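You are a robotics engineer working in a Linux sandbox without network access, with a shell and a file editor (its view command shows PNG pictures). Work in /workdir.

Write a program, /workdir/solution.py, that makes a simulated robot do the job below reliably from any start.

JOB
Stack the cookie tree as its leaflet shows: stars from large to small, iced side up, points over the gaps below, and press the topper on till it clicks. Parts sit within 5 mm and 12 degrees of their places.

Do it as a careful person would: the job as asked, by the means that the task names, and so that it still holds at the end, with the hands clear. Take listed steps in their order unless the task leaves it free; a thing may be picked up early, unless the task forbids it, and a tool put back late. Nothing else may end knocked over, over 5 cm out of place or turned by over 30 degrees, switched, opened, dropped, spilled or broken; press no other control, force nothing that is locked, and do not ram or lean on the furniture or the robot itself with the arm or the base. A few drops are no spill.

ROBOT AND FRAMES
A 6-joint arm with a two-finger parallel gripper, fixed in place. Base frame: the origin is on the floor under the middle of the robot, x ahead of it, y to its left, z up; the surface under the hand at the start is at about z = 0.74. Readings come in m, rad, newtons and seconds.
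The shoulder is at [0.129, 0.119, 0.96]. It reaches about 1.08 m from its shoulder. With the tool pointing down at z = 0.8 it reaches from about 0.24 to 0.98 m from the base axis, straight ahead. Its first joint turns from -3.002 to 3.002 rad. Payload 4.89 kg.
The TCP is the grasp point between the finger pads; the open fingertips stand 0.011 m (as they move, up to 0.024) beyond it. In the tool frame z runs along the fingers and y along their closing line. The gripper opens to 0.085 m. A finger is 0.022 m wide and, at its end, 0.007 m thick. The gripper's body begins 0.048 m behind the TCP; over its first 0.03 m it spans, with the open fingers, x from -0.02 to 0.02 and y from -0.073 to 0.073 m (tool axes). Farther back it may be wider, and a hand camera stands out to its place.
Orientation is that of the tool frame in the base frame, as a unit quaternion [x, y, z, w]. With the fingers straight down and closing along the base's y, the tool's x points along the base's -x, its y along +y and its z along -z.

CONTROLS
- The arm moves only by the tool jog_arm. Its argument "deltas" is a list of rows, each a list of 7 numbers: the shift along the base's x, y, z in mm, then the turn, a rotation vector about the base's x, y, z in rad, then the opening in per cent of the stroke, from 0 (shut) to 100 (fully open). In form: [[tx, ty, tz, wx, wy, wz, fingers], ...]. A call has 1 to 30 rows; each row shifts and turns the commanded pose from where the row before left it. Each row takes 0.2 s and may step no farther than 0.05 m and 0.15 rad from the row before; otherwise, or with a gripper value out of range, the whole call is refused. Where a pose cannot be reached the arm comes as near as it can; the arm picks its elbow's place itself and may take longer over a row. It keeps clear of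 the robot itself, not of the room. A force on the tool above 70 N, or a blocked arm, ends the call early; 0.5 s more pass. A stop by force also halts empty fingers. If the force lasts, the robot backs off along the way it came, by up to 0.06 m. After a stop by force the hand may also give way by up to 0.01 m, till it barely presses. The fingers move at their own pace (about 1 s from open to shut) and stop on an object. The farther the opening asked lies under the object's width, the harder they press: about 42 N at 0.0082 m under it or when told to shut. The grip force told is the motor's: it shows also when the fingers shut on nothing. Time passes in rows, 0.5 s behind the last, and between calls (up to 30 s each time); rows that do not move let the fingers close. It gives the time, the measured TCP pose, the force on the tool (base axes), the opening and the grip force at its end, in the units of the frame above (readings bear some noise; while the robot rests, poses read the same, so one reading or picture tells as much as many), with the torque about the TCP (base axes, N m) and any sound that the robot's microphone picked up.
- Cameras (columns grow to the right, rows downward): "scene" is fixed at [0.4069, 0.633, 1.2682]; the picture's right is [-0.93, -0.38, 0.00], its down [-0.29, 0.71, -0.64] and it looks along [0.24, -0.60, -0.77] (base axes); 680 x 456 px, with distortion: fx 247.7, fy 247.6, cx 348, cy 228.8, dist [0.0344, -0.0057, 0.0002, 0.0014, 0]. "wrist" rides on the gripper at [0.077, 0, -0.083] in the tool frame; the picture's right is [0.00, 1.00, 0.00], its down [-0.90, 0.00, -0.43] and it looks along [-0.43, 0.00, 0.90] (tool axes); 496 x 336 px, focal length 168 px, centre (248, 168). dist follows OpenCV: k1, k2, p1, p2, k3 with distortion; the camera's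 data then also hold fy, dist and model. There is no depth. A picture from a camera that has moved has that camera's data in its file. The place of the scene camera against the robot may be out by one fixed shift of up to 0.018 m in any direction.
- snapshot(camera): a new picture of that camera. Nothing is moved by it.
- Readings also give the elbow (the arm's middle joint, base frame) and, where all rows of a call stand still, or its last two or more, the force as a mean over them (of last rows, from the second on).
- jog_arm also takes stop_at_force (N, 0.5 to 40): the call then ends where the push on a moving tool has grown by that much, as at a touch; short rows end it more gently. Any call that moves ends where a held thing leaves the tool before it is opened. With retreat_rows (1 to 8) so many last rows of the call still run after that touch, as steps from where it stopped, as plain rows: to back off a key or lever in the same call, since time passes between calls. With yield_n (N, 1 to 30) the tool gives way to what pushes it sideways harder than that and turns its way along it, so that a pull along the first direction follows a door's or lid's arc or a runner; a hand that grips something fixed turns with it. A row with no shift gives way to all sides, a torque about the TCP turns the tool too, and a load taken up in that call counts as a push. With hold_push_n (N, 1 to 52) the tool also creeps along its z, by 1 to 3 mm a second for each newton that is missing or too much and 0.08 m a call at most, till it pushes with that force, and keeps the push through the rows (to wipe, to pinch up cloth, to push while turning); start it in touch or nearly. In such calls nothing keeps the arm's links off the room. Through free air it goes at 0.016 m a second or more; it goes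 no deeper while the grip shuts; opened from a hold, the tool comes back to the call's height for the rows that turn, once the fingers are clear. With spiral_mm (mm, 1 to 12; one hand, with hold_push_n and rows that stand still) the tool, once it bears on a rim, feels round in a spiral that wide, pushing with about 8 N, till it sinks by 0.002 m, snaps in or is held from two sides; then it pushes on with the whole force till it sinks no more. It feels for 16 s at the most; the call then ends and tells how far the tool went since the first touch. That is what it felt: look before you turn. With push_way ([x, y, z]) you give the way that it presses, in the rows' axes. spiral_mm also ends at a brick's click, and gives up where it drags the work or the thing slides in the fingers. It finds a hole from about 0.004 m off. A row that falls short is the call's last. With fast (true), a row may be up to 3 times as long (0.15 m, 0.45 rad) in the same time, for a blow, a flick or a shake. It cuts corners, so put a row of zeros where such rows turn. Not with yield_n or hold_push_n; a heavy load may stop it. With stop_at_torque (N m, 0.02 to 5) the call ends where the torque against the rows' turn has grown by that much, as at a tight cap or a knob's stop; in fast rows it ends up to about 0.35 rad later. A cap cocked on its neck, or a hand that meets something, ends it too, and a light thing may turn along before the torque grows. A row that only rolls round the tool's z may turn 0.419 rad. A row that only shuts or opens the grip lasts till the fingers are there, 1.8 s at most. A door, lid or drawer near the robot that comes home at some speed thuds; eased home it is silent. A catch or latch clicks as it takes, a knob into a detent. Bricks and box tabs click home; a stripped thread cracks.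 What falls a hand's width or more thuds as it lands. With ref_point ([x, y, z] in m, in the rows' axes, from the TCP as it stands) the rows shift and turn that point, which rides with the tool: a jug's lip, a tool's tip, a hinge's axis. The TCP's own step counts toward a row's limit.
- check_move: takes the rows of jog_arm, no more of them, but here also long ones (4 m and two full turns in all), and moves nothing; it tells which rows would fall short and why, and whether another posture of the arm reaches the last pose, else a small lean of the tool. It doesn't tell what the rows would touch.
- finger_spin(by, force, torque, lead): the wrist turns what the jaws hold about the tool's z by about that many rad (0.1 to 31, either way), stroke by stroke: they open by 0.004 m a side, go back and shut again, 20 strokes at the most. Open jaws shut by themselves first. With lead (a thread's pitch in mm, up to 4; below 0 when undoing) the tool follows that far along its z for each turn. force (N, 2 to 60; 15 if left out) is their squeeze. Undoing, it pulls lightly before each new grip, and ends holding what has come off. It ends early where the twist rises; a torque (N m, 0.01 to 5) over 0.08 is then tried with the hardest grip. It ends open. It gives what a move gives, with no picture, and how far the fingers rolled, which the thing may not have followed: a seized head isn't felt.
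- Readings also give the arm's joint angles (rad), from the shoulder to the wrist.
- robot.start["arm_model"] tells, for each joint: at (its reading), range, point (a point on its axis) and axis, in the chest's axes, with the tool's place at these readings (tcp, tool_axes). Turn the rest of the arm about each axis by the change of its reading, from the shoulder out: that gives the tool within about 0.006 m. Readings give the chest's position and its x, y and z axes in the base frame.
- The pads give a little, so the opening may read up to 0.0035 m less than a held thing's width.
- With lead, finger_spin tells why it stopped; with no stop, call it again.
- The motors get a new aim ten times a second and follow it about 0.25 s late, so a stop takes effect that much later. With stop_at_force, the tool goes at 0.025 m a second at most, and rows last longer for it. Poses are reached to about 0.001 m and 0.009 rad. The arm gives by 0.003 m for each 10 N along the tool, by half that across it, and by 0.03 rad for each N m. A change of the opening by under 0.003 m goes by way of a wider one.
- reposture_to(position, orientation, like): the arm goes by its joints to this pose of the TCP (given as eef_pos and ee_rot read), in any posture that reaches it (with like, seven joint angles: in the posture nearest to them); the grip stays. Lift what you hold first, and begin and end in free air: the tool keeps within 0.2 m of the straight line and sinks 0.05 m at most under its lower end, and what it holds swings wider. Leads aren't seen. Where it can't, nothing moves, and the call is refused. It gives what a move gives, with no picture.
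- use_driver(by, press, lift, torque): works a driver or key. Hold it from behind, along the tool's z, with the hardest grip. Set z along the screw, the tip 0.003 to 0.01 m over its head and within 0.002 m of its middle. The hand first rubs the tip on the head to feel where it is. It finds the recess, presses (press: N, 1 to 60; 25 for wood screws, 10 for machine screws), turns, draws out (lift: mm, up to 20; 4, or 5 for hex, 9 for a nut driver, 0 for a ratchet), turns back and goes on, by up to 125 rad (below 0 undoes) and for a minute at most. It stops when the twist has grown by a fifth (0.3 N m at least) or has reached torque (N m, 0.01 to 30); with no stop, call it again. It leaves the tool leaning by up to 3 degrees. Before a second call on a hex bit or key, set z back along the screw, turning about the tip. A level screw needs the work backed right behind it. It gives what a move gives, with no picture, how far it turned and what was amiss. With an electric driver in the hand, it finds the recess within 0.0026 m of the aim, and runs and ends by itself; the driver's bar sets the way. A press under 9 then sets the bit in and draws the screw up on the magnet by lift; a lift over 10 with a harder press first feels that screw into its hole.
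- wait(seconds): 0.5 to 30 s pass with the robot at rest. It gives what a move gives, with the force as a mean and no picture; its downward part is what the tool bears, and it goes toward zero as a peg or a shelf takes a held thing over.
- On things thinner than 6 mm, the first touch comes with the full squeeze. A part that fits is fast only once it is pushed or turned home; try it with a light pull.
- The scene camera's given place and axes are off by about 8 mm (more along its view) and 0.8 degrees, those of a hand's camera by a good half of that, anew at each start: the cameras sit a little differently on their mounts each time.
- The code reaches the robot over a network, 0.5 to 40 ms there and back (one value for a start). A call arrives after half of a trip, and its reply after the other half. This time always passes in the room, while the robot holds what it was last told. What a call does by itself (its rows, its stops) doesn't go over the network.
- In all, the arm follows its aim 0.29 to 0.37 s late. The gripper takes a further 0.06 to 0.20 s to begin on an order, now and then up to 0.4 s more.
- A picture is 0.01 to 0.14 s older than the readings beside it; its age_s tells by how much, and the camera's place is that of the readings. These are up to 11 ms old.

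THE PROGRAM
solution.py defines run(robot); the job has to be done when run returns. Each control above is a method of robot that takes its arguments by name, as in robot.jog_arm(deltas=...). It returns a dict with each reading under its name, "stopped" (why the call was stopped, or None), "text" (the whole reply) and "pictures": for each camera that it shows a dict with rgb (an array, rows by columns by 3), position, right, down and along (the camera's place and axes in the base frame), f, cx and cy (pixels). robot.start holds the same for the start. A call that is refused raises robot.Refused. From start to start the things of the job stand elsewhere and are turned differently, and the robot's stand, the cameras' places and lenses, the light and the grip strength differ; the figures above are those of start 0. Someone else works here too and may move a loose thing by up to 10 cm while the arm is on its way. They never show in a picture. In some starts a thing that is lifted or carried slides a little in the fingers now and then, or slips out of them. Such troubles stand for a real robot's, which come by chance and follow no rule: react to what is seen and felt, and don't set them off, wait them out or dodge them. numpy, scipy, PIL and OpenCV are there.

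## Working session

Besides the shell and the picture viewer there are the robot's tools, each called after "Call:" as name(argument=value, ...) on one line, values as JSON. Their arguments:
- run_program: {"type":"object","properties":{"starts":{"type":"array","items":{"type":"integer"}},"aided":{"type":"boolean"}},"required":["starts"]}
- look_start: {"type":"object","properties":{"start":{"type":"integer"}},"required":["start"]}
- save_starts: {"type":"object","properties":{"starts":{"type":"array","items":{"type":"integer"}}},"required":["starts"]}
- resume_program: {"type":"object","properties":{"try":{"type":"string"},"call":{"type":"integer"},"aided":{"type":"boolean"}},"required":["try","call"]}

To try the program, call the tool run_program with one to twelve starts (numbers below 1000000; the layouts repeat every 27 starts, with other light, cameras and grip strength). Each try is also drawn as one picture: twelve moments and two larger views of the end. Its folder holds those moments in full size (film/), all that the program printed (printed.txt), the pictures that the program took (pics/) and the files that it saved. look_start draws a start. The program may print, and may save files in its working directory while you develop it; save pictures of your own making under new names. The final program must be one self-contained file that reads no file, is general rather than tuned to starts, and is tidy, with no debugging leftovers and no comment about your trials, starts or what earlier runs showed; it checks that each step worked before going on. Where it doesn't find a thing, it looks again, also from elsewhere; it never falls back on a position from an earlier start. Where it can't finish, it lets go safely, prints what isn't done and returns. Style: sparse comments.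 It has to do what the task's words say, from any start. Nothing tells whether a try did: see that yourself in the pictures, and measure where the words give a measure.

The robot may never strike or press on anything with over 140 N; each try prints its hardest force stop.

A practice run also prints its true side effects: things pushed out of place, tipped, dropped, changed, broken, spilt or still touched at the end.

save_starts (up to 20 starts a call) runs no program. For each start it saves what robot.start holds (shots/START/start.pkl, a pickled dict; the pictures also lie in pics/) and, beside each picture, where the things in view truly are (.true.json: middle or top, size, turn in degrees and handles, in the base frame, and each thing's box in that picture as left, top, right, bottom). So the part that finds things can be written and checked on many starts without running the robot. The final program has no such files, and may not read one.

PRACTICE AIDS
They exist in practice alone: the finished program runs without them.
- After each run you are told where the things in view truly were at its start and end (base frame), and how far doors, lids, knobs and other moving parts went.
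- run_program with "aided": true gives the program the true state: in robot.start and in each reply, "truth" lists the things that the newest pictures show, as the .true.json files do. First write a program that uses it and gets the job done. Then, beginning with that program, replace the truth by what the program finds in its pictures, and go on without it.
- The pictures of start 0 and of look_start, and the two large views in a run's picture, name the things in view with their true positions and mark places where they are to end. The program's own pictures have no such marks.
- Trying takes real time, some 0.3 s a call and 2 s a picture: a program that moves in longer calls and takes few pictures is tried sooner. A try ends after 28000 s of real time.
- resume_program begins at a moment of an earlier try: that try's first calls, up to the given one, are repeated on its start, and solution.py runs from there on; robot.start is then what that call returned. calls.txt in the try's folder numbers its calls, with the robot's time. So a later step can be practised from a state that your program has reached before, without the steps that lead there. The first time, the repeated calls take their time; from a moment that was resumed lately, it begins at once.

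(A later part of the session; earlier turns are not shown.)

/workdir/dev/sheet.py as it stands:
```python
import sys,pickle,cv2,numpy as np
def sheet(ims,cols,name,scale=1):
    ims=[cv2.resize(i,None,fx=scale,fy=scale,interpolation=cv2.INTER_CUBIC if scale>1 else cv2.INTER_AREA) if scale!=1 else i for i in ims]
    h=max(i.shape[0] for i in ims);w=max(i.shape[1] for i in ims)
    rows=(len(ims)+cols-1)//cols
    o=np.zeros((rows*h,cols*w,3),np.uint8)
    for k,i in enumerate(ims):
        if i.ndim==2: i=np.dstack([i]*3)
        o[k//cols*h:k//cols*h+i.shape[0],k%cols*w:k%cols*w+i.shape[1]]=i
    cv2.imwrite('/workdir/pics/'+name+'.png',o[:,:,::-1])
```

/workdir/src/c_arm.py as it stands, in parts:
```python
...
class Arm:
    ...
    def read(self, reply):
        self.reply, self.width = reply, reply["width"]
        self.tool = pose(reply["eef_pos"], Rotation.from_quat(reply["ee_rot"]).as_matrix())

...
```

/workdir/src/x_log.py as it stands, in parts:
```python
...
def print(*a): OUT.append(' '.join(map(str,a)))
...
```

```bash
cd /workdir && cat src/g_plan.py src/h_job.py src/x_log.py
```

```text
# ---------------------------------------------------------------- grips

class Grip:
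    """A tool pose in a part's frame; a firm grip holds the part well enough to mount it."""

    def __init__(self, contact, heading, tilt, width, cost, firm=True):
        axes = aim(heading, tilt)
        side = np.copysign(1, tilt)
        overlap = np.interp(abs(tilt), [0, 20, 30], [PAD, 0.005, 0.003])
        edge = np.array([side * PAD, 0, fingertip(width - 0.003)])
        self.tool = pose(contact - side * overlap * level(heading) - axes @ edge, axes)
        self.width, self.cost, self.firm = width, cost + abs(tilt - 22) / 40, firm
        self.style = (tilt, width, contact[2])


HOVER = 0.045
TILTS = (0, 20, 27, 34, 43)
LIFTS = ((0.001, 0), (0.003, 1), (0.005, 2.5))


def ring_grips():
    return [Grip(low * UP, heading, tilt, 2 * RING_RADIUS, cost)
            for heading in range(0, 360, 15) for tilt in TILTS for low, cost in LIFTS]


def star_grips(radius):
    """On two points: opposite ones, or nearer together where the star is too wide for that."""
    grips = []
    for half, extra in ((90, 0), (60, 0.4), (30, 0.7)):
        back, side, _ = spin("z", half) @ [radius, STAR_TIP * (half < 90), 0]
        for heading, tilt, (low, cost) in itertools.product(range(half, half + 360, 60), TILTS, LIFTS):
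            if 2 * side < STROKE - 0.008:
                grips.append(Grip(low * UP - back * level(heading), heading, tilt, 2 * side, cost + extra))
    return grips


def topper_grips():
    """On the faces of its plate, or round the socket to stand it up or bring it nearer."""
    faces = [Grip((SOCKET_HEIGHT + 0.002) * UP, heading, tilt, PLATE_THICK, abs(tilt) / 12)
             for heading in (90, 270) for tilt in (0, 12, -12, 25)]
    sockets = [Grip(0.001 * UP, heading, tilt, 2 * SOCKET_RADIUS, 2, False)
               for heading in range(0, 360, 15) for tilt in (40, 52, -52, -60)
               if abs(tilt) > 50 or abs(wrap(heading, 180)) > 50]
    return faces + sockets


GRIPS = {RING: ring_grips(), TOPPER: topper_grips(), **{star: star_grips(star.radius) for star in STARS}}


def awkwardness(tools):
    """How far tool poses are from facing away from the robot."""
    return np.array([abs(tool_angles(tool)[0] - bearing(tool[:3, 3])) / 70 for tool in tools])


def pick_options(space, part):
    """(cost, grip, tool pose, opening) of each grip that the hand can take, best first."""
    options = []
    grips = GRIPS[part.shape]
    for width in {grip.width for grip in grips}:
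        left = [grip for grip in grips if grip.width == width]
        for room, margin, cost in ((0.014, 0.004, 0), (0.007, 0.002, 1.5)):
            opening = min(width + room, STROKE)
            tools = np.array([part.frame @ grip.tool for grip in left]).reshape(-1, 4, 4)
            free = tools[:, 2, 2] < -0.45
            for rise, gap in ((0, opening), (0, width - 0.003), (0.015, opening), (HOVER, opening)):
                free[free] = space.free(pose(rise * UP) @ tools[free], gap, margin=margin)
            options += [(grip.cost + cost + awkwardness([tool])[0], grip, tool, opening)
                        for grip, tool in zip(itertools.compress(left, free), tools[free])]
            left = list(itertools.compress(left, ~free))
    return sorted(options, key=lambda option: option[0])


def mount_pose(space, seats, grip):
    """The seat, of those given, at which this grip best slides the part down the rod."""
    tools = np.array([seat @ grip.tool for seat in seats])
    drop = space.rod[-1, 2] + HOVER - seats[0][2, 3]
    for k in np.argsort(awkwardness(tools)):
        way = np.array([shifted(tools[k], rise * UP) for rise in np.linspace(0, drop, 12)])
        if all(space.free(way, gap, threaded=True).all() for gap in (grip.width - 0.003, grip.width + 0.012)):
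            return seats[k]
    return None


# ---------------------------------------------------------------- the table

class Bench:
    """Keeps track of what is where, by looking with the wrist camera."""

    def __init__(self, robot):
        self.robot, self.arm = robot, Arm(robot)
        self.eye = Eye(robot.start["pictures"]["wrist"], self.arm.tool)
        self.surface = np.full(GRID.shape[:2], TABLE, np.float32)
        self.ground = self.surface + 0.05
        self.area = None
        self.stand, self.parts, self.tree, self.held = None, [], [], None
        self.sightings = []

    def space(self, apart_from=None):
        return Space(self.ground, [part for part in self.parts + self.tree if part is not apart_from], self.stand)

    def go(self, goal, opening=None, space=None):
        opening = self.arm.opening if opening is None else opening
        widest = self.arm.width if self.held else max(opening, self.arm.width)
        self.arm.target = pose(self.arm.tool[:3, 3], self.arm.target[:3, :3])
        way = (space or self.space()).route(self.arm.target, goal, widest, self.held)
        if way is None:
            raise Setback("no free way for the hand")
        self.arm.opening = opening
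        self.arm.follow(way + [goal])

    def look(self):
        return View(self.eye, self.robot.snapshot(camera="wrist")["pictures"]["wrist"], self.arm.width)

    def look_from(self, choices, opening=None):
        """A picture from the first of these poses that the hand can get to, as a list."""
        space = self.space()
        width = self.arm.width if opening is None else opening
        choices = np.array(choices)
        for goal in choices[space.free(choices, width, self.held, 0.006, 0.006)][:4]:
            if space.route(self.arm.target, goal, max(width, self.arm.width), self.held):
                self.go(goal, opening, space)
                return [self.look()]
        return []

    def look_at(self, point, heading, tilt, opening=None):
        """A picture from about this side, with the fingertips over the point."""
        choices = itertools.product(range(-60, 61, 20), (-15, 0, 15, 30), (0, 0.03, 0.06, 0.1), (0, 0.04, 0.1))
        choices = sorted(choices, key=lambda c: abs(c[0]) + abs(c[1]) + 700 * c[2] + 900 * c[3])
        return self.look_from([pose(point - back * level(heading + turn) + rise * UP, aim(heading + turn, tilt + lean))
                               for turn, lean, back, rise in choices], opening)

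    def uncovered(self, views):
        covers = [self.stand, *self.tree[1::2]]
        return [view.without(covers) for view in views]

    def find_stand(self):
        for x, y, heading in ((0.55, 0.15, 0), (0.5, -0.15, 0), (0.45, 0.4, 0), (0.7, 0.15, 30)):
            self.go(pose((x, y, 1.1), aim(heading, 0)), STROKE)
            stand = find_stand([self.look()])
            if stand:
                self.stand = stand
                return
        raise GiveUp("the stand was not found")

    def circle_rod(self):
        top = self.stand.frame[:3, 3] + (ROD_TOP + 0.04) * UP
        return [view for turn, tilt in ((-60, 25), (0, 35), (0, 0), (60, 20))
                for view in self.look_at(top - 0.02 * level(bearing(top) + turn), bearing(top) + turn, tilt, STROKE)]

    def survey(self, shift=(0, 0)):
        """Look over the whole table and list the loose parts anew."""
        views = []
        for ahead, aside, heading in ((-0.15, 0.36, 0), (0.11, 0.32, 35), (0.1, 0.08, 0), (0.11, -0.3, -30),
                                      (-0.15, -0.38, -20), (-0.17, -0.14, 0), (-0.17, 0.12, 0)):
            point = self.stand.frame[:3, 3] + [ahead + shift[0], aside + shift[1], 0.25]
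            views += self.look_at(point, heading, 0, STROKE)
        if self.area is None:
            views += self.circle_rod()
            calibrate(self.eye, [(self.stand, views, FLAT)], (10, 8, 6, 4, 3, 2, 2, 1))
            self.map_table(self.uncovered(views))
        clear = self.uncovered(views)
        off_stand = np.linalg.norm(GRID - self.stand.frame[:2, 3], axis=2) > 0.02
        self.parts = find_parts(clear, self.surface, self.area & off_stand, [])
        if not self.sightings:
            self.sightings = [(copy.copy(self.stand), views, FLAT)]
            self.sightings += [(copy.copy(part), best_views(clear, part.middle, 6), FREE) for part in self.parts]
            calibrate(self.eye, self.sightings)
            self.stand = copy.copy(self.sightings[0][0])
        self.mark_clutter(clear)

    def map_table(self, views):
        self.surface = find_surface(views)
        self.leaflet = find_leaflet(views, self.stand)
        ahead, aside = (GRID - self.stand.frame[:2, 3]).transpose(2, 0, 1)
        self.area = (self.leaflet <= TABLE) & (GRID[..., 0] > 0.26) & (ahead < 0.42) & (np.abs(aside) < 0.62)

    def mark_clutter(self, views):
        """Whatever else is coloured counts as an obstacle, and so do the outskirts of the table."""
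        rgb, _ = chart(views, TABLE + 0.006, self.area)
        known = Space(self.surface, self.parts, self.stand).under(GRID, 0.016) > TABLE
        clutter = opened((np.abs(warmth(rgb)) > 0.13) & self.area & ~known, np.ones((2, 2), np.uint8))
        aside = GRID[..., 1] - self.stand.frame[1, 3]
        outskirts = np.clip(1.2 * (np.abs(aside) - 0.58), 0, 0.25)
        self.ground = np.max([self.surface, self.leaflet, TABLE + 0.018 * clutter, TABLE + outskirts], 0).astype(np.float32)

    def confirm(self, part, views):
        """Refine a part from close by and look for newcomers around it; tells if it is still there."""
        clear = self.uncovered(views)
        guesses = [part]
        if part.shape in STARS:
            guesses += [Thing(shape, part.frame) for shape in STARS if 0.001 < abs(shape.radius - part.shape.radius) < 0.006]
        seen, match = settle_on(guesses, clear)
        there = is_real(seen, match - 0.05, clear)
        if there:
            part.shape, part.frame = seen.shape, seen.frame
            if len(views) > 1 and len(self.sightings) < 24 and match > 0.6:
                self.sightings.append((seen, clear, FREE))
                calibrate(self.eye, self.sightings, (1, 1))
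                part.frame = seen.frame
        else:
            self.parts.remove(part)
        near = np.linalg.norm(GRID - part.middle[:2], axis=2) < (0.11 if there else 0.2)
        for new in find_parts(clear, self.surface, self.area & near, self.parts + self.tree):
            self.parts = [old for old in self.parts if old.shape is RING or old.shape is not new.shape or old is part]
            self.parts.append(new)
        return there

    def confirm_stand(self, views):
        """Refine the stand's place from views of the rod."""
        covered = sum(part.shape.height for part in self.tree)
        clear = [view.without(self.tree[1::2] + ([self.in_room(view)] if self.held else [])) for view in views]
        stand, match = fit(Thing(stand_shape(covered), self.stand.frame), clear, FLAT)
        if match < 0.3:
            return False
        for part in self.tree:
            part.frame = stand.frame @ inverse(self.stand.frame) @ part.frame
        self.stand.frame = stand.frame
        return True

    def in_room(self, view):
        return Thing(self.held.shape, view.told @ inverse(MOUNT) @ self.held.frame)


# ---------------------------------------------------------------- the job

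class Builder(Bench):
    def __init__(self, robot):
        super().__init__(robot)
        self.grip = None
        self.first_yaw = 90.0

    def seats(self, shape):
        """The frames in which the next part may sit on the tree."""
        height = BASE_THICK + sum(part.shape.height for part in self.tree)
        if shape is RING:
            yaws = range(0, 360, 15)
        elif shape is TOPPER:
            yaws = self.first_yaw + np.array([90, 270])
        else:
            yaws = self.first_yaw + 30 * STARS.index(shape) + np.arange(0, 360, 60)
        return [pose(self.stand.frame[:3, 3] + height * UP, spin("z", yaw)) for yaw in yaws]

    def plan(self, part):
        """(cost, grip, tool pose, opening, direct): direct grips can take the part onto the rod."""
        options = pick_options(self.space(part), part)
        tree, seats, mounts = self.space(part), self.seats(part.shape), {}
        for cost, grip, tool, opening in options:
            key = grip if part.shape is TOPPER else grip.style
            if grip.firm and key not in mounts:
                mounts[key] = mount_pose(tree, seats, grip) is not None
            if grip.firm and mounts[key]:
                return cost, grip, tool, opening, True
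        return (options[0][0] + 10, *options[0][1:], False) if options else None

    def choose(self, shape):
        for shift in (None, (0, 0), (-0.06, 0.06), (0.04, -0.08)):
            if shift:
                self.survey(shift)
            plans = [(self.plan(part), part) for part in self.parts if part.shape is shape]
            plans = [(plan, part) for plan, part in plans if plan]
            if plans:
                return min(plans, key=lambda pair: pair[0][0])
        raise GiveUp(f"no {name_of(shape)} was found within reach")

    def fetch(self, shape):
        """Pick up a part of this shape; tells if the grip will do for the rod."""
        (_, grip, tool, opening, direct), part = self.choose(shape)
        heading = tool_angles(tool)[0]
        turn = -50 * np.sign(heading - bearing(part.middle) or 1)
        views = self.look_at(part.middle + (0.05 + shape.height / 2) * UP, heading + turn, 15, STROKE)
        for _ in range(4):
            hover = shifted(tool, HOVER * UP)
            self.go(hover, STROKE if self.space().free(hover, STROKE, None, 0.004, 0.002)[0] else opening)
            views.append(self.look())
            if not self.confirm(part, views[-3:]) or part.shape is not shape:
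                raise Setback(f"the {name_of(shape)} is not where it was")
            plan = self.plan(part)
            if plan is None:
                raise Setback(f"there is no room to grip the {name_of(shape)}")
            last, (_, grip, tool, opening, direct) = tool, plan
            step = difference(last, tool)
            if np.linalg.norm(step[:3]) < 0.008 and np.linalg.norm(step[3:]) < 0.3:
                break
        self.go(shifted(tool, HOVER * UP), opening)
        self.take(part, grip, tool)
        self.parts.remove(part)
        self.arm.move_by(HOVER * UP)
        return direct

    def take(self, part, grip, tool):
        arm = self.arm
        stopped = arm.lower(arm.target[2, 3] - tool[2, 3] - 0.004, 0.01, 6)
        if not stopped:
            arm.settle(shifted(tool, 0.004 * UP))
            stopped = arm.lower(0.004, 0.002, 6)
        if stopped and arm.tool[2, 3] > tool[2, 3] + 0.002:
            self.arm.move_by(HOVER * UP)
            raise Setback("the fingers met something on the way down")
        arm.grip(grip.width - 0.009)
        if not -0.0045 < arm.width - grip.width < 0.003:
            arm.grip(max(arm.width, grip.width) + 0.01)
            self.arm.move_by(HOVER * UP)
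            raise Setback(f"the fingers missed the {name_of(part.shape)}")
        in_hand = inverse(arm.tool) @ part.frame
        self.held, self.grip = Thing(part.shape, inverse(grip.tool)), grip
        self.held.frame[[0, 2], 3] = in_hand[[0, 2], 3]

    def let_go(self):
        self.arm.grip(self.grip.width + 0.012)
        self.held = None

    def set_aside(self):
        """Put the held part down upright where the hand has room on all sides."""
        space, shape = self.space(), self.held.shape
        room = shape.radius + 0.05
        flat = (space.under(GRID, room) == self.surface) & (cv2.erode(self.surface, disc(shape.radius + 0.012)) == self.surface)
        reach = np.linalg.norm(GRID - SHOULDER[:2], axis=2)
        cost = np.linalg.norm(GRID - self.arm.tool[:2, 3], axis=2) + 2 * np.abs(reach - 0.58) + 0.2 * (self.surface == TABLE)
        usable = flat & self.area & (np.linalg.norm(GRID - self.stand.frame[:2, 3], axis=2) > 0.18)
        for cell in peaks(np.where(usable, -cost, -9), -5, 0.04, 30):
            spot = np.append(GRID[cell], self.surface[cell])
            frames = np.array([pose(spot, spin("z", yaw)) for yaw in range(0, 360, 15)])
            tools = frames @ inverse(self.held.frame)
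            free = space.free(pose(0.002 * UP) @ tools, self.grip.width + 0.012, margin=0.006)
            free &= space.free(pose(HOVER * UP) @ tools, self.arm.width, self.held, 0.01, 0.005)
            if free.any():
                best = np.where(free, awkwardness(tools), 9).argmin()
                self.go(shifted(tools[best], HOVER * UP), space=space)
                self.arm.lower(HOVER - 0.008, 0.01, 5) or self.arm.lower(0.008, 0.002, 3)
                self.let_go()
                self.parts.append(Thing(shape, frames[best]))
                self.arm.move_by(HOVER * UP)
                return
        raise GiveUp(f"there is no free spot for the {name_of(shape)}")

    def mount(self):
        """Carry the held part over the rod and down to its seat."""
        arm, shape = self.arm, self.held.shape
        seat = mount_pose(self.space(), self.seats(shape), self.grip)
        if seat is None:
            raise Setback("there is no room for the hand at the tree")
        yaw = yaw_of(seat)

        def tool_at(height):
            return pose(self.stand.frame[:3, 3] + height * UP, spin("z", yaw)) @ inverse(self.held.frame)

        above = tool_at(ROD_TOP + 0.02)
        heading, tilt, _ = tool_angles(above)
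        turn = -45 * np.sign(heading - bearing(above[:3, 3]) or 1)
        views = self.look_at(self.stand.frame[:3, 3] + (ROD_TOP + 0.05 + shape.height / 2) * UP, heading + turn, 20)
        self.go(above)
        if not self.confirm_stand(views + [self.look()]):
            raise Setback("the stand is not where it was")
        arm.follow([tool_at(ROD_TOP + 0.004)], 0.01)
        arm.settle(tool_at(ROD_TOP + 0.004))
        bottom = seat[2, 3] - TABLE
        if shape is TOPPER:
            return self.press(bottom)
        stopped = arm.lower(0.012, 0.001, 3)
        if stopped:
            self.arm.move_by(0.025 * UP)
            raise Setback(f"the {name_of(shape)} did not go onto the rod")
        to_go = (arm.tool @ self.held.frame)[2, 3] - TABLE - bottom
        stopped = arm.lower(to_go - 0.004, 0.005, 6)
        if not stopped:
            to_go = (arm.tool @ self.held.frame)[2, 3] - TABLE - bottom
            stopped = arm.lower(to_go, 0.001, 3)
        self.let_go()
        self.arm.move_by(0.02 * UP - 0.04 * arm.target[:3, 2])

    def press(self, bottom):
        arm = self.arm
        arm.clicked = False
        for force in (3, 6, 10, 15, 20, 28, 36):
            to_go = (arm.tool @ self.held.frame)[2, 3] - TABLE - bottom
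            arm.send(line(arm.target, shifted(arm.target, -(to_go + 0.008) * UP), 0.001), stop_at_force=force)
            if arm.clicked:
                break
        self.let_go()
        self.arm.move_by(0.05 * UP)

    def inspect(self, shape):
        """The next part as it sits on the rod, or None."""
        seat = self.seats(shape)[0]
        views = [self.look()]
        slack = np.array([0.001, 0.001, 0.004, 0.03, 0.03, 0.3])
        yaws = [0] if shape is RING else [0, -20, 20]
        fits = [fit(Thing(shape, seat @ pose(rotation=spin("z", yaw))), views, slack) for yaw in yaws]
        part, match = max(fits, key=lambda pair: pair[1])
        return part

    def add(self, shape):
        for _ in range(6):
            try:
                if not self.fetch(shape):
                    self.set_aside()
                    continue
                self.mount()
                seat = self.seats(shape)[0]
                part = self.inspect(shape)
                self.tree.append(Thing(shape, seat))
                return
            except Setback as why:
                print(f"Trying again: {why}")
                if self.held:
                    self.set_aside()
        raise GiveUp(f"the {name_of(shape)} could not be put on")

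    def build(self):
        self.find_stand()
        self.survey()
        for shape in ORDER:
            self.add(shape)
        self.arm.move_by(0.06 * UP)


ORDER = [shape for star in STARS for shape in (RING, star)] + [TOPPER]


def name_of(shape):
    return f"{2000 * shape.radius:.0f} mm star" if shape in STARS else shape.kind


def run(robot):
    builder = Builder(robot)
    try:
        builder.build()
    except GiveUp as why:
        print(f"Not done: {why}.")


import pickle, time, traceback
LOG=[]; PICS=[]
_run=run
class Spy:
    def __init__(s,r): s.r=r; s.start=r.start; s.Refused=r.Refused; s.n=0; s.t=0; s.truth=None
    def jog_arm(s,**k):
        o=s.r.jog_arm(**k); s.n+=1; s.t=o['time_s']; s.last=o
        known=('time_s','eef_pos','ee_rot','contact_force','mean force','ft_torque','width','finger_force','joint angles','elbow','joints allow','chest')
        extra=[l.replace('the force on the tool changed by as much as was asked','touch').split('; the commanded')[0] for l in o['text'].split('\n') if not l.startswith(known)]
        LOG.append((s.n,k,{a:b for a,b in o.items() if a!='pictures'}))
        if extra or o['stopped']: print('   [%d] %s F%s w%.4f z%.4f'%(s.n,extra,o['contact_force'],o['width'],o['eef_pos'][2]))
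        return o
    def snapshot(s,**k):
        o=s.r.snapshot(**k); s.n+=1; s.truth=o.get('truth')
        p=dict(o['pictures'][k['camera']]); p['rgb']=cv2.imencode('.png',p['rgb'])[1]
        PICS.append(dict(n=s.n,pic=p,truth=s.truth,reply={a:b for a,b in getattr(s,'last',s.start).items() if a not in('pictures','truth','arm_model')},stage=list(STAGE),
            seat=B[0].eye.seat,held=B[0].held and (name_of(B[0].held.shape),B[0].held.frame),stand=B[0].stand and B[0].stand.frame,level=len(B[0].tree)))
        return o
    def __getattr__(s,a): return getattr(s.r,a)
STAGE=[]; B=[]; SPY=[]
def desc(t): return '%s(%.3f,%.3f,%.4f l%.0f)'%(name_of(t.shape).replace(' mm star','s').replace('ring','r'),*t.frame[:3,3],lean_of(t.frame))
def hook(cls,name,after=None,before=None):
    f=getattr(cls,name)
    def g(self,*a,**k):
        STAGE.append(name)
        try:
            if before: before(self,*a,**k)
            r=f(self,*a,**k)
            if after: after(self,r,*a,**k)
            return r
        finally: STAGE.pop()
    setattr(cls,name,g)
OUT=[]
def print(*a): OUT.append(' '.join(map(str,a)))
def P(*a): print('[%d %.0fs]'%(SPY[0].n,SPY[0].t),*a)
_init=Bench.__init__
def init(self,robot): B.append(self); _init(self,robot)
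Bench.__init__=init
hook(Bench,'survey',lambda s,r,*a:P('survey',len(s.parts),' '.join(desc(t) for t in s.parts),'seat',(difference(np.eye(4),s.eye.seat)*1000).round(1)))
hook(Builder,'fetch',lambda s,r,sh:P('  fetched',r,'style','%d %.0f %.0f'%(s.grip.style[0],s.grip.style[1]*1000,s.grip.style[2]*1000),'ang',tool_angles(s.arm.tool).round(),'w %.4f'%s.arm.width,'off',((s.held.frame-inverse(s.grip.tool))[:3,3]*1000).round(1)))
hook(Builder,'take',None,lambda s,p,g,t:P('  take',desc(p)))
hook(Builder,'add',None,lambda s,sh:P('ADD',len(s.tree),name_of(sh)))
hook(Builder,'set_aside',lambda s,r:P('  aside',desc(s.parts[-1])))
hook(Builder,'mount')
hook(Builder,'let_go',None,lambda s:P('  let go at',desc(Thing(s.held.shape,s.arm.tool@s.held.frame)),'F',s.arm.reply['contact_force'],'ang',tool_angles(s.arm.tool).round()))
hook(Builder,'inspect',lambda s,r,sh:P('  inspect',r and (desc(r),'dyaw %.1f'%wrap(yaw_of(r.frame)-yaw_of(s.seats(sh)[0]),60),'dz %.1f'%(1000*(r.frame[2,3]-s.seats(sh)[0][2,3])))))
hook(Bench,'confirm_stand',lambda s,r,v:P('  stand',r,s.stand.frame[:2,3].round(4)))
_fit=fit
def run(robot):
    spy=Spy(robot); SPY.append(spy)
    try: _run(spy)
    except Exception: print(traceback.format_exc())
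    P('END',len(B[0].tree),'cpu %.0f'%time.process_time())
    pickle.dump(dict(log=LOG,pics=PICS,eye=(B[0].eye.gain,B[0].eye.offset,B[0].eye.seat),ground=B[0].ground,surface=B[0].surface),open('D.pkl','wb'))
    open('log.txt','w').write('\n'.join(OUT)+'\n')
    __import__('builtins').print('\n'.join([l[:200] for l in OUT if l.startswith(('Try','Not','Trace'))][-8:]+OUT[-1:]))
```

```bash
cd /workdir && cat src/d_view.py src/e_fit.py src/f_find.py
```

```text
# ---------------------------------------------------------------- pictures

MOUNT = pose((0.077, 0, -0.083), spin("ZX", [90, -25.5]))


def sample(image, pixels):
    flat = pixels.reshape(-1, 2)
    padded = np.vstack([flat, np.zeros((-len(flat) % 1024, 2))]).astype(np.float32)
    values = cv2.remap(image, padded.reshape(-1, 1024, 2), None, cv2.INTER_LINEAR)
    return values.reshape(-1, *image.shape[2:])[:len(flat)].reshape(pixels.shape[:-1] + image.shape[2:])


def warmth(rgb):
    return (rgb[..., 0] - rgb[..., 2]) / (rgb.sum(-1) + 0.1)


class Eye:
    """What all pictures share: the colour balance and the camera's seat on its mount."""

    def __init__(self, picture, tool):
        self.offset = (tool @ MOUNT)[:3, 3] - picture["position"]
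        rgb = picture["rgb"].reshape(-1, 3) / 255.0
        rgb = rgb[(rgb.min(1) > 0.2) & (rgb.max(1) < 0.9)]
        self.gain = 1 / np.median(rgb / rgb.mean(1, keepdims=True), axis=0)
        self.seat = np.eye(4)


class View:
    def __init__(self, eye, picture, opening):
        self.eye = eye
        axes = np.c_[picture["right"], picture["down"], picture["along"]]
        self.told = pose(picture["position"] + eye.offset, Rotation.from_matrix(axes).as_matrix())
        self.focal, self.centre = picture["f"], np.array([picture["cx"], picture["cy"]]) - 0.5
        self.rgb = (picture["rgb"] * eye.gain / 255).astype(np.float32)
        self.clear = np.ones(self.rgb.shape[:2], np.float32)
        for box in hand_boxes(opening)[:7]:
            self.hide(carry(self.told @ inverse(MOUNT), corners(box)))
        self.clear[:2] = self.clear[-2:] = self.clear[:, :2] = self.clear[:, -2:] = 0

    @property
    def camera(self):
        return self.told @ self.eye.seat

    def project(self, points):
        local = (points - self.camera[:3, 3]) @ self.camera[:3, :3]
        return self.focal * local[..., :2] / np.maximum(local[..., 2:], 0.004) + self.centre

    def hide(self, points):
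        hull = cv2.convexHull(np.rint(self.project(points)).astype(np.int32))
        cv2.fillConvexPoly(self.clear, hull, 0)
        cv2.polylines(self.clear, [hull], True, 0, 7)

    def without(self, things):
        """This view with what these things cover left out."""
        view = copy.copy(self)
        view.clear = self.clear.copy()
        for thing in things:
            view.hide(carry(thing.frame, thing.shape.points))
        return view

    def sharpness(self, points):
        """Pixels per millimetre on a level surface at these points; 0 where they don't show."""
        sight = self.camera[:3, 3] - points
        distance = np.linalg.norm(sight, axis=-1)
        shown = (sample(self.clear, self.project(points)) > 0.99) & (sight @ self.camera[:3, 2] < 0)
        return shown * np.sqrt(np.maximum(sight[..., 2], 0) / distance) * self.focal / distance / 1000


def chart(views, height, area=GRID[..., 0] > 0):
    """A map of the table at this height, from the sharpest views with the least glare."""
    left, top, width, depth = cv2.boundingRect(cv2.dilate(area.astype(np.uint8), np.ones((41, 41))))
    window = np.s_[top:top + depth, left:left + width]
    points = np.dstack([GRID, np.broadcast_to(height, area.shape)])[window].astype(np.float32)
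    total, (weights, sharpest) = np.zeros((*area.shape, 3)), np.zeros((2, *area.shape))
    for view in views:
        rgb, sharpness = sample(view.rgb, view.project(points)), view.sharpness(points)
        glare = cv2.blur(rgb.min(2), (25, 25))
        weight = (sharpness / np.maximum(glare, 0.45)) ** 6
        weight *= cv2.erode(cv2.blur((sharpness > 0).astype(np.float32), (9, 9)), disc(0.006))
        total[window] += weight[..., None] * rgb
        weights[window] += weight
        sharpest[window] = np.maximum(sharpest[window], sharpness * (weight > 0))
    return (total / (weights[..., None] + 1e-20)).astype(np.float32), sharpest


def best_views(views, point, count):
    rated = sorted(((view.sharpness(point[None])[0], k) for k, view in enumerate(views)), reverse=True)
    return [views[k] for sharpness, k in rated[:count] if sharpness > 0.4 * rated[0][0]]


# ---------------------------------------------------------------- fitting shapes to pictures

EDGE_KINDS = ["warm", "icing", "hole", "any"]
FREE = np.array([0.02, 0.02, 0.02, 0.5, 0.5, 0.5])
FLAT = np.array([0.02, 0.02, 1e-5, 1e-4, 1e-4, 0.5])


def outward(pixels):
    step = np.roll(pixels, -1, axis=0) - pixels
    sense = np.sign((pixels[:, 0] * step[:, 1] - pixels[:, 1] * step[:, 0]).sum())
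    return sense * unit(step[:, ::-1] * [1, -1]), np.linalg.norm(step, axis=1)


def edges_of(thing, view):
    """Points (in the thing's frame) where edges should show, their normals and kinds."""
    loops, hulls = [], []
    for piece, kind in thing.shape.pieces:
        pixels = view.project(carry(thing.frame, piece))
        order = cv2.convexHull(pixels.astype(np.float32), returnPoints=False)[:, 0]
        loops.append((piece[order], pixels[order], kind))
    eye_level = (inverse(thing.frame) @ view.camera)[2, 3]
    loops += [(loop, view.project(carry(thing.frame, loop)), kind)
              for loop, kind in thing.shape.lines if eye_level > loop[0, 2] + 0.01]
    found = []
    for number, (loop, pixels, kind) in enumerate(loops):
        normals, lengths = outward(pixels)
        is_hull = number < len(thing.shape.pieces)
        if is_hull:
            hulls.append((normals, (normals * pixels).sum(1)))
        ends = np.cumsum(lengths)
        spacing = max(2.0, ends[-1] / 250)
        along = np.arange(spacing / 2, ends[-1], spacing)
        side = np.searchsorted(ends, along)
        share = ((ends[side] - along) / lengths[side])[:, None]
        points = share * loop[side] + (1 - share) * loop[(side + 1) % len(loop)]
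        found.append(np.c_[points, normals[side], np.tile([EDGE_KINDS.index(kind), is_hull], (len(side), 1))])
    found = np.vstack(found)
    pixels = view.project(carry(thing.frame, found[:, :3]))
    shown = sample(view.clear, pixels) > 0.99
    for normals, limits in hulls:
        shown &= (found[:, 6] == 0) | (((pixels + 1.5 * found[:, 3:5]) @ normals.T > limits).any(1))
    return found[shown, :3], found[shown, 3:5], found[shown, 5].astype(int)


def seek(view, pixels, normals, kinds, reach):
    """How far along its normal each edge really lies, and how plain it is."""
    pitch = max(0.5, reach / 8)
    steps = pitch * np.arange(-round(reach / pitch) - 3, round(reach / pitch) + 4)
    rgb = sample(view.rgb, pixels[:, None] + steps[:, None] * normals[:, None])
    light, warm, pale = rgb.mean(2), warmth(rgb), rgb[..., 2]
    local = light[:, 3:-1] + light[:, 1:-3] + 0.2
    responses = np.stack([
        (warm[:, 1:-3] - warm[:, 3:-1]) / 0.08,
        (pale[:, 2:-2] - np.maximum(pale[:, :-4], pale[:, 4:])) / local / 0.04,
        (light[:, 3:-1] - light[:, 1:-3]) / local / 0.1,
        np.linalg.norm(rgb[:, 3:-1] - rgb[:, 1:-3], axis=2) / local / 0.12])
    rows, steps = np.arange(len(pixels)), steps[2:-2]
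    response = responses[kinds, rows]
    before, here, after = response[:, :-2], response[:, 1:-1], response[:, 2:]
    merit = np.sqrt(np.maximum(here, 0)) * np.exp(-0.5 * (steps[1:-1] / reach) ** 2)
    merit *= (here >= before) & (here >= after)
    best = merit.argmax(1)
    before, here, after = before[rows, best], here[rows, best], after[rows, best]
    peak = np.clip(0.5 * (before - after) / np.minimum(before - 2 * here + after, -1e-6), -0.5, 0.5)
    return steps[1:-1][best] + pitch * peak, np.clip(here, 0, 1) * (merit[rows, best] > 0)


def equations(thing, views, reach):
    """Normal equations for a twist of the thing and of the camera's seat, and the match per view."""
    matrix, vector, matches = np.zeros((12, 12)), np.zeros(12), []
    for view in views:
        points, normals, kinds = edges_of(thing, view)
        if len(points) < 8:
            continue
        relative = inverse(view.camera) @ thing.frame
        local = carry(relative, points)
        scale = view.focal / 1000 / max(np.median(local[:, 2]), 0.03)
        span = max(1.5, reach * scale)
        miss, plain = seek(view, view.project(carry(thing.frame, points)), normals, kinds, span)
        slope = np.c_[normals, -(normals * local[:, :2]).sum(1) / local[:, 2]] * view.focal / local[:, 2:]
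        own = slope @ relative[:3, :3]
        rows = np.c_[own, np.cross(points, own), -slope, -np.cross(local, slope)]
        weight = plain / (1 + (miss / (0.35 * span)) ** 2) ** 1.5
        matrix += rows.T @ (rows * weight[:, None])
        vector += rows.T @ (miss * weight)
        matches.append((len(points), (plain * np.exp(-(miss / max(0.8, 0.6 * scale)) ** 2)).mean()))
    return matrix, vector, np.reshape(matches, (-1, 2))


def difference(a, b):
    step = inverse(a) @ b
    return np.r_[step[:3, 3], Rotation.from_matrix(step[:3, :3]).as_rotvec()]


def fit(thing, views, slack=FREE, reaches=(4, 3, 2, 2, 1, 1), pivot=np.eye(4)):
    """The thing moved to where the views show it, and the share of its edges found there.

    Slack tells how freely it moves along and about the pivot's axes. Each round looks for
    the edges within its reach, in millimetres.
    """
    axes = pivot[:3, :3]
    basis = np.block([[axes, np.cross(pivot[:3, 3], axes.T).T], [np.zeros((3, 3)), axes]])
    moved = Thing(thing.shape, thing.frame)
    for reach in reaches:
        matrix, vector, matches = equations(moved, views, reach)
        pull = difference(moved.frame @ pivot, thing.frame @ pivot) / slack ** 2
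        step = np.linalg.solve(basis.T @ matrix[:6, :6] @ basis + np.diag(slack ** -2.0), vector[:6] @ basis + pull)
        moved.frame = moved.frame @ pivot @ twist(step) @ inverse(pivot)
    return moved, (matches[:, 0] @ matches[:, 1]) / max(matches[:, 0].sum(), 1)


def calibrate(eye, sightings, reaches=(2, 2, 1, 1)):
    """Find the camera's seat from (thing, views, slack); the things are moved along."""
    firsts = [thing.frame for thing, _, _ in sightings]
    spread = np.array([0.004] * 3 + [0.008] * 3)
    for reach in reaches:
        matrix, vector = np.diag(spread ** -2.0), difference(eye.seat, np.eye(4)) / spread ** 2
        parts = []
        for (thing, views, slack), first in zip(sightings, firsts):
            full, right, _ = equations(thing, views, reach)
            own = np.linalg.inv(full[:6, :6] + np.diag(slack ** -2.0))
            pull = right[:6] + difference(thing.frame, first) / slack ** 2
            matrix += full[6:, 6:] - full[6:, :6] @ own @ full[:6, 6:]
            vector += right[6:] - full[6:, :6] @ own @ pull
            parts.append((own @ pull, own @ full[:6, 6:]))
        step = np.linalg.solve(matrix, vector)
        eye.seat = eye.seat @ twist(step)
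        for (thing, _, _), (alone, coupling) in zip(sightings, parts):
            thing.frame = thing.frame @ twist(alone - coupling @ step)


# ---------------------------------------------------------------- finding things

def peaks(score, least, spacing, most):
    score = score.copy()
    for _ in range(most):
        cell = np.unravel_index(score.argmax(), score.shape)
        if score[cell] < least:
            break
        yield cell
        cv2.circle(score, (int(cell[1]), int(cell[0])), int(spacing / CELL), float("-inf"), -1)


def band_mean(image, inner, outer):
    reach = int(outer / CELL) + 1
    radius = np.hypot(*np.ogrid[-reach:reach + 1, -reach:reach + 1]) * CELL
    kernel = np.clip(np.minimum(radius - inner, outer - radius) / CELL + 0.5, 0, 1)
    return cv2.filter2D(image.astype(np.float32), -1, kernel / kernel.sum())


def yellowness(rgb):
    return (rgb[..., 1] - rgb[..., 2]) / (rgb.sum(-1) + 0.1)


def opened(mask, kernel):
    return cv2.morphologyEx(mask.astype(np.uint8), cv2.MORPH_OPEN, kernel)


def find_stand(views):
    """The stand is a green disc with a rod."""
    rgb, sharpest = chart(views, TABLE + BASE_THICK)
    green = (rgb[..., 1] - np.maximum(rgb[..., 0], rgb[..., 2] - 0.01)) / (rgb.sum(2) + 0.1)
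    green = np.clip(green / 0.012, 0, 1) * (sharpest > 0.15)
    score = band_mean(green, 0, BASE_RADIUS) - 0.5 * band_mean(green, BASE_RADIUS + 0.01, BASE_RADIUS + 0.03)
    fits = [fit(Thing(STAND, pose((*GRID[cell], TABLE))), views, FLAT, (16, 12, 8, 6, 4, 3, 2))
            for cell in peaks(score, 0.3, 0.1, 3)]
    stand, match = max(fits, key=lambda pair: pair[1], default=(None, 0))
    return stand if match > 0.2 else None


def find_surface(views):
    """Height map of the table with its blue boards."""
    rgb, sharpest = chart(views, TABLE + BOARD_THICK)
    blue = (warmth(rgb) < -0.1) & (sharpest > 0.15)
    if blue.any():
        blue &= rgb[..., 2] - rgb[..., 0] > 0.5 * np.median((rgb[..., 2] - rgb[..., 0])[blue])
    surface = np.full(blue.shape, TABLE, np.float32)
    for contour in cv2.findContours(opened(blue, disc(0.012)), cv2.RETR_EXTERNAL, cv2.CHAIN_APPROX_NONE)[0]:
        if cv2.contourArea(contour) * CELL ** 2 > 0.02:
            box = cv2.boxPoints(cv2.minAreaRect(contour))
            paint(surface, GRID[0, 0] + CELL * box[:, ::-1], TABLE + BOARD_THICK)
    return surface


def find_leaflet(views, stand):
    """Height map of the leaflet, which leans back from a long pale edge behind the stand."""
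    rgb, _ = chart(views, TABLE)
    light = np.log(rgb.min(2) + 0.02)
    ahead, aside = (GRID - stand.frame[:2, 3]).transpose(2, 0, 1)
    steel = np.median(light[(np.abs(warmth(rgb)) < 0.05) & (np.abs(ahead - 0.1) < 0.06) & (np.abs(aside) < 0.5)])
    beyond = np.roll(light, -3, axis=0)
    foot = (beyond - np.roll(light, 3, axis=0) > 0.12) & (beyond > steel + 0.15) & (ahead > 0.1)
    count, labels, sizes, _ = cv2.connectedComponentsWithStats(opened(foot, np.ones((1, 15), np.uint8)))
    long = [k for k in range(1, count) if sizes[k, cv2.CC_STAT_WIDTH] * CELL > 0.2
            and np.abs(aside[labels == k]).min() < 0.1]
    if long:
        foot = labels == min(long, key=lambda k: sizes[k, cv2.CC_STAT_TOP])
    else:
        foot = (ahead > 0.24) & (np.abs(aside) < 0.22)
    behind = np.maximum.accumulate(cv2.dilate(foot.astype(np.uint8), np.ones((1, 21), np.uint8)), axis=0)
    return (TABLE + np.minimum(1.5 * CELL * np.cumsum(behind, axis=0), 0.28)).astype(np.float32)


def leanings(frame, height, angle):
    """The frame tipped about its middle in eight directions."""
    middle = pose(height / 2 * UP)
    tips = [twist(np.r_[0, 0, 0, np.radians(angle) * level(heading)]) for heading in range(0, 360, 45)]
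    return [frame @ middle @ tip @ inverse(middle) for tip in tips]


def best_fit(guesses, views, keep=3):
    """Try all guesses briefly, and the best of them in full."""
    slack = np.array([0.01, 0.01, 0.004, 0.2, 0.2, 0.3])
    rough = sorted((fit(guess, views, slack, (7, 5, 3)) for guess in guesses), key=lambda pair: -pair[1])
    return max((fit(thing, views, slack, (4, 3, 2, 2, 1, 1)) for thing, _ in rough[:keep]),
               key=lambda pair: pair[1])


def colour_of(thing, views, radius):
    points = carry(thing.frame, circle(radius, thing.shape.height, 12))
    return np.median([sample(view.rgb, view.project(points)) for view in views], axis=(0, 1))


def star_template(shape, yaw):
    mask = np.zeros((4 * 71, 4 * 71), np.uint8)
    for piece, _ in shape.pieces:
        cells = 4 * (piece @ spin("z", yaw).T)[:, 1::-1] / CELL + 141.5
        cv2.fillConvexPoly(mask, cv2.convexHull(np.rint(cells).astype(np.int32)), 1)
    inside = cv2.resize(mask.astype(np.float32), (71, 71), interpolation=cv2.INTER_AREA)
    around = cv2.dilate(inside, disc(0.012)) - cv2.dilate(inside, disc(0.002))
    return inside / inside.sum() - around / around.sum()


STAR_TEMPLATES = [[(yaw, star_template(shape, yaw)) for yaw in range(0, 60, 6)] for shape in STARS]


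def star_guesses(rgb, surface, cell):
    brown = np.clip(warmth(rgb) / 0.05 - 1, 0, 1).astype(np.float32)
    patch = cv2.getRectSubPix(brown, (101, 101), (float(cell[1]), float(cell[0])))
    rated = []
    for shape, templates in zip(STARS, STAR_TEMPLATES):
        scores = np.array([cv2.matchTemplate(patch, template, cv2.TM_CCORR) for _, template in templates])
        turn, row, column = np.unravel_index(scores.argmax(), scores.shape)
        spot = GRID[cell] + CELL * np.array([row - 15, column - 15])
        frame = pose((*spot, surface[cell_of(spot)]), spin("z", templates[turn][0]))
        rated.append((scores.max(), Thing(shape, frame)))
    return [thing for score, thing in sorted(rated, key=lambda pair: -pair[0])[:3] if score > 0.4]


def topper_guesses(spot):
    upright = [pose(spot, spin("z", yaw)) for yaw in range(0, 180, 30)]
    lying = [pose(spot + SOCKET_RADIUS * UP, spin("ZYZ", [yaw, 95, roll])) @ pose(-0.019 * UP)
             for yaw in range(0, 360, 30) for roll in (0, 60, 120)]
    return [Thing(TOPPER, frame) for frame in upright + lying]


def settle_on(guesses, views):
    """The best fit near these guesses, also leaning as on the edge of a board."""
    thing, match = best_fit(guesses, views)
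    if match < (0.75 if thing.shape is RING else 0.6) and thing.shape is not TOPPER:
        leaning = [Thing(guess.shape, frame) for guess in guesses for frame in
                   leanings(guess.frame, guess.shape.height, 30 if guess.shape is RING else 10)]
        thing, match = best_fit([thing] + leaning, views)
    return thing, match


def is_real(thing, match, views):
    if not views or match < {"star": 0.4, "ring": 0.55, "topper": 0.48}[thing.shape.kind]:
        return False
    if thing.shape is RING:
        rim, hole = colour_of(thing, views, 0.0088), colour_of(thing, views, 0.002)
        return abs(warmth(rim)) < 0.06 and rim.mean() > max(0.35, 1.15 * hole.mean())
    colour = np.median([sample(view.rgb, view.project(thing.middle + circle(0.007, 0, 12))) for view in views], (0, 1))
    return warmth(colour) > 0.1 and (yellowness(colour) > 0.2) == (thing.shape is TOPPER)


def find_parts(views, surface, area, known):
    """Stars, rings and the topper in this area of the table, other than the known things."""
    smooth = cv2.GaussianBlur(surface, (0, 0), 4)
    rgb, sharpest = chart(views, smooth + STAR_THICK, area)
    area = (area & (sharpest > 0.25)).astype(np.uint8)
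    found = []

    def cover(thing):
        for piece, _ in thing.shape.pieces:
            paint(area, carry(thing.frame, piece), 0)

    def consider(guesses):
        nearest = best_views(views, guesses[0].middle, 4) if guesses else []
        if nearest:
            thing, match = settle_on(guesses, nearest)
            if is_real(thing, match, nearest) and all(
                    np.linalg.norm(thing.middle - other.middle) > 0.015 for other in known + found):
                found.append(thing)
                cover(thing)

    for thing in known:
        cover(thing)
    brown = (warmth(rgb) > 0.1) & (yellowness(rgb) < 0.21)
    for cell in peaks(band_mean(brown * area, 0.005, 0.015), 0.5, 0.02, 40):
        if not any(np.linalg.norm(GRID[cell] - star.middle[:2]) < star.shape.radius for star in found):
            consider(star_guesses(rgb, smooth, cell))
    pale = rgb.min(2)
    rim = band_mean(pale, 0.006, 0.011)
    score = (2 * rim - band_mean(pale, -1, 0.004) - band_mean(pale, 0.014, 0.019)) / (rim + 0.1)
    white = (np.abs(band_mean(warmth(rgb), 0.006, 0.011)) < 0.08) & (rim > 0.35)
    for cell in peaks(score * area * white, 0.15, 0.018, 16):
        consider([Thing(RING, pose((*GRID[cell], smooth[cell])))])
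    if not any(thing.shape is TOPPER for thing in known):
        yellow = cv2.morphologyEx((yellowness(rgb) > 0.12).astype(np.uint8), cv2.MORPH_CLOSE, disc(0.004))
        count, labels, sizes, _ = cv2.connectedComponentsWithStats(yellow * area)
        for k in range(1, count):
            blob = (labels == k) & (yellowness(rgb) > 0.2)
            if blob.sum() * CELL ** 2 > 0.0002 and sizes[k, 2:4].max() * CELL < 0.1:
                spot = GRID[blob].mean(0)
                consider(topper_guesses(np.append(spot, smooth[cell_of(spot)])))
    return found
```

```bash
cd /workdir && cat dev/common.py; cat build.sh; ls runs/011_start0; tail -n 45 runs/011_start0/log.txt | cut -c1-260; ls shots/0 shots/0/pics; python3 -c "
import json,glob
f=glob.glob('shots/0/pics/*scene*.true.json')[0]
print(open(f).read()[:1500])"
```

```text
import sys,pickle,time
sys.path.insert(0,'/workdir/dev'); sys.path.insert(0,'/workdir')
from sheet import *
import glob,os
def mods(*names):
    g=sys._getframe(1).f_globals
    for n in names:
        f=glob.glob(f'/workdir/src/{n}_*.py')[0]
        exec(compile(open(f).read(),f,'exec'),g)
np.set_printoptions(precision=4,suppress=True,linewidth=160)
def u8(a): return np.clip(np.nan_to_num(a)*255,0,255).astype(np.uint8)
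def overlay(G,thing,view,size=70,scale=4,draw=True):
    u,v=view.project(thing.middle[None])[0]
    u0,v0=int(u)-size//2,int(v)-size//2
    im=cv2.copyMakeBorder(u8(view.rgb),300,300,300,300,cv2.BORDER_CONSTANT)
    u0=int(np.clip(u0,-300,496+300-size)); v0=int(np.clip(v0,-300,336+300-size))
    im=cv2.resize(im[v0+300:v0+300+size,u0+300:u0+300+size],None,fx=scale,fy=scale,interpolation=cv2.INTER_CUBIC)
    if draw:
        pts,n,k=G['edges_of'](thing,view)
        for p,kk in zip(view.project(G['carry'](thing.frame,pts)),k):
            q=(p-[u0,v0]+.5)*scale-.5
            cv2.circle(im,(int(round(q[0])),int(round(q[1]))),1,[(0,255,0),(255,0,255),(0,255,255),(255,0,0)][kk],-1)
    return im
def true_thing(G,t):
    n=t['name']
    sh={'tree stand':G['STAND'],'fondant ring':G['RING'],'sugar topper':G['TOPPER']}.get(n)
    if n=='star cookie': sh=G['STARS'][int(round((.114-t['size'][0])/.01))]
    if sh is None: return None
    return G['Thing'](sh,G['pose'](np.array(t['centre'])-[0,0,sh.height/2],G['spin']('z',t['yaw'])))
def toolof(G,r): return G['pose'](r['eef_pos'],G['Rotation'].from_quat(r['ee_rot']).as_matrix())
#!/bin/bash
cd /workdir; cat "${@/#/src/}" > solution.py; python3 -m py_compile solution.py
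D.pkl
calls.txt
film
film.png
log.txt
pics
printed.txt
solution.py
[237 462s]   let go at r(0.687,0.241,0.8533 l0) F [0.1, 0.4, 2.1] ang [ 15. -27.  -0.]
[240 465s]   inspect ('r(0.688,0.242,0.8528 l0)', 'dyaw 0.8', 'dz -0.2')
[240 465s] ADD 9 74 mm star
[245 476s]   take 74s(0.784,-0.124,0.7483 l0)
[250 484s]   fetched True style 34 74 1 ang [-22. -34.  -0.] w 0.0735 off [-0.2  0.   0.4]
[254 494s]   stand True [0.6877 0.2417]
[259 505s]   let go at 74s(0.687,0.242,0.8648 l1) F [-0.8, -0.5, 2.0] ang [  0. -34.  -1.]
[262 508s]   inspect ('74s(0.688,0.241,0.8644 l0)', 'dyaw 0.1', 'dz 0.4')
[262 508s] ADD 10 ring
[267 519s]   take r(0.767,-0.046,0.7479 l0)
[273 528s]   fetched True style 27 24 1 ang [ -5. -27.  -1.] w 0.0228 off [0.2 0.  0.2]
[277 537s]   stand True [0.6877 0.2417]
[285 550s]   let go at r(0.688,0.242,0.8762 l0) F [0.1, -0.7, -0.3] ang [ 15. -27.  -1.]
[288 553s]   inspect ('r(0.688,0.241,0.8758 l0)', 'dyaw -1.7', 'dz -0.2')
[288 553s] ADD 11 64 mm star
[293 563s]   take 64s(0.562,0.529,0.7403 l0)
[297 570s]   fetched True style 34 64 1 ang [ 52. -34.  -1.] w 0.0635 off [ 0.3  0.  -0.5]
[301 580s]   stand True [0.688  0.2418]
   [309] ['stopped in row 3: touch'] F[-0.1, -0.4, 0.7] w0.0635 z0.9141
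   [311] ['stopped in row 5: touch'] F[0.3, 0.1, 0.4] w0.0635 z0.9139
[311 595s]   let go at 64s(0.688,0.241,0.8914 l0) F [0.3, 0.1, 0.4] ang [ 30. -34.  -0.]
[314 598s]   inspect ('64s(0.689,0.242,0.8873 l0)', 'dyaw -0.2', 'dz 0.3')
[314 598s] ADD 12 ring
[319 610s]   take r(0.612,-0.050,0.7402 l1)
[327 621s]   fetched True style 20 24 1 ang [  6. -21.   1.] w 0.0228 off [-0.   0.   0.7]
[331 627s]   stand True [0.688  0.2416]
[335 636s]   let go at r(0.688,0.242,0.8993 l0) F [-0.4, -0.9, 0.2] ang [ 15. -20.   0.]
[338 639s]   inspect ('r(0.688,0.242,0.8990 l0)', 'dyaw 2.6', 'dz 0.0')
[338 639s] ADD 13 54 mm star
[343 650s]   take 54s(0.731,0.685,0.7405 l0)
[349 659s]   fetched True style 20 54 1 ang [ 47. -20.   0.] w 0.0536 off [-0.3  0.   0.3]
[353 666s]   stand True [0.6884 0.2421]
   [358] ['stopped in row 4: touch'] F[0.6, 0.4, 1.0] w0.0536 z0.9389
   [360] ['stopped in row 6: touch'] F[0.2, -0.6, 0.6] w0.0536 z0.9387
[360 678s]   let go at 54s(0.689,0.242,0.9140 l0) F [0.2, -0.6, 0.6] ang [ -0. -20.   0.]
[363 681s]   inspect ('54s(0.688,0.242,0.9103 l0)', 'dyaw -0.1', 'dz 0.3')
[363 681s] ADD 14 ring
Trying again: no free way for the hand
Trying again: no free way for the hand
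Trying again: no free way for the hand
Trying again: no free way for the hand
Trying again: no free way for the hand
Trying again: no free way for the hand
Not done: the ring could not be put on.
[375 694s] END 14 cpu 45
shots/0:
pics
start.pkl

shots/0/pics:
000_scene.json
000_scene.png
000_scene.true.json
000_wrist.json
000_wrist.png
000_wrist.true.json
{"time_s": 0.0, "things": [{"name": "tree stand", "centre": [0.688, 0.242, 0.849], "size": [0.15, 0.15, 0.219], "yaw": 73.0, "tilt": 0, "foot_top_z": [0.74, 0.959], "box": [282, 152, 338, 244]}, {"name": "fondant ring", "centre": [0.538, 0.403, 0.745], "size": [0.024, 0.024, 0.011], "yaw": -68.0, "tilt": 0, "foot_top_z": [0.74, 0.751], "box": [331, 282, 342, 294]}, {"name": "star cookie", "centre": [0.89, 0.529, 0.754], "size": [0.114, 0.101, 0.012], "yaw": -176.0, "tilt": 0, "foot_top_z": [0.748, 0.76], "box": [140, 261, 197, 308]}, {"name": "fondant ring", "centre": [0.82, 0.215, 0.745], "size": [0.024, 0.024, 0.011], "yaw": -80.0, "tilt": 0, "foot_top_z": [0.74, 0.751], "box": [271, 199, 280, 207]}, {"name": "star cookie", "centre": [0.915, -0.162, 0.754], "size": [0.104, 0.092, 0.012], "yaw": -141.0, "tilt": 0, "foot_top_z": [0.748, 0.76], "box": [293, 125, 319, 141]}, {"name": "fondant ring", "centre": [0.664, 0.678, 0.745], "size": [0.024, 0.024, 0.011], "yaw": -15.0, "tilt": 0, "foot_top_z": [0.74, 0.751], "box": [193, 396, 211, 415]}, {"name": "star cookie", "centre": [0.892, 0.108, 0.752], "size": [0.094, 0.083, 0.012], "yaw": -18.0, "tilt": 8, "foot_top_z": [0.739, 0.766], "box": [259, 163, 287, 186]}, {"name": "fondant ring", "centre": [0.664, 0.618, 0.753], "size": [0.024, 0.024, 0.011], "yaw": 112.0, "tilt": 0, "foot_top_z": [0.748, 0.759], "box": [216, 358, 233, 374]}, {"name": "star cookie", "centre": [0.884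, 0.412, 0.754], "size": [0.084, 0.075, 0.012], "yaw":
```

View /workdir/runs/011_start0/film.png

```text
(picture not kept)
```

```bash
cd /workdir && head -n 12 runs/011_start0/log.txt | cut -c1-900; ls runs/011_start0/film; cat dev/sheet.py; ls dev start0 start0/pics
```

```text
[24 41s] survey 17 94s(0.891,0.106,0.7480 l8) 84s(0.884,0.411,0.7488 l0) 114s(0.890,0.528,0.7489 l0) 104s(0.915,-0.164,0.7489 l0) 74s(0.784,-0.125,0.7496 l0) 64s(0.562,0.528,0.7407 l1) 54s(0.731,0.685,0.7397 l1) 44s(0.897,0.215,0.7401 l6) r(0.767,-0.047,0.7492 l2) r(0.586,-0.140,0.7412 l1) r(0.538,0.402,0.7409 l2) r(0.587,0.439,0.7410 l2) r(0.665,0.618,0.7482 l1) r(0.821,0.214,0.7410 l4) r(0.612,-0.051,0.7414 l0) r(0.665,0.679,0.7400 l1) topper(0.604,0.024,0.7389 l1) seat [-0.1  5.1  0.6  1.9  4.9  0.5]
[24 41s] ADD 0 ring
[29 64s]   take r(0.665,0.618,0.7481 l1)
[35 73s]   fetched True style 34 24 1 ang [ 51. -35.   0.] w 0.0223 off [-0.1  0.  -0.1]
[39 80s]   stand True [0.6874 0.2415]
   [45] ['stopped in row 5: touch'] F[0.6, -0.6, 0.7] w0.0223 z0.7898
   [47] ['stopped in row 5: touch'] F[1.0, -0.7, 1.3] w0.0223 z0.7897
[47 99s]   let go at r(0.687,0.242,0.7624 l0) F [1.0, -0.7, 1.3] ang [ 15. -34.   0.]
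[50 102s]   inspect ('r(0.688,0.241,0.7624 l0)', 'dyaw -0.1', 'dz 1.4')
[50 102s] ADD 1 114 mm star
[55 114s]   take 114s(0.890,0.529,0.7486 l0)
[59 121s]   fetched True style 27 61 1 ang [-25. -27.  -0.] w 0.0609 off [0.  0.  0.4]
00_0s.png
01_26s.png
02_69s.png
03_99s.png
04_128s.png
05_167s.png
06_228s.png
07_283s.png
08_351s.png
09_442s.png
10_580s.png
11_695s.png
import sys,pickle,cv2,numpy as np
def sheet(ims,cols,name,scale=1):
    ims=[cv2.resize(i,None,fx=scale,fy=scale,interpolation=cv2.INTER_CUBIC if scale>1 else cv2.INTER_AREA) if scale!=1 else i for i in ims]
    h=max(i.shape[0] for i in ims);w=max(i.shape[1] for i in ims)
    rows=(len(ims)+cols-1)//cols
    o=np.zeros((rows*h,cols*w,3),np.uint8)
    for k,i in enumerate(ims):
        if i.ndim==2: i=np.dstack([i]*3)
        o[k//cols*h:k//cols*h+i.shape[0],k%cols*w:k%cols*w+i.shape[1]]=i
    cv2.imwrite('/workdir/pics/'+name+'.png',o[:,:,::-1])
dev:
cal.pkl
common.py
sheet.py
t1.py
t2.py
t3.py
t4.py
t5.py
t6.py
t7.py
t8.py
t9.py

start0:
pics

start0/pics:
000_scene.json
000_scene.png
000_wrist.json
000_wrist.png
```

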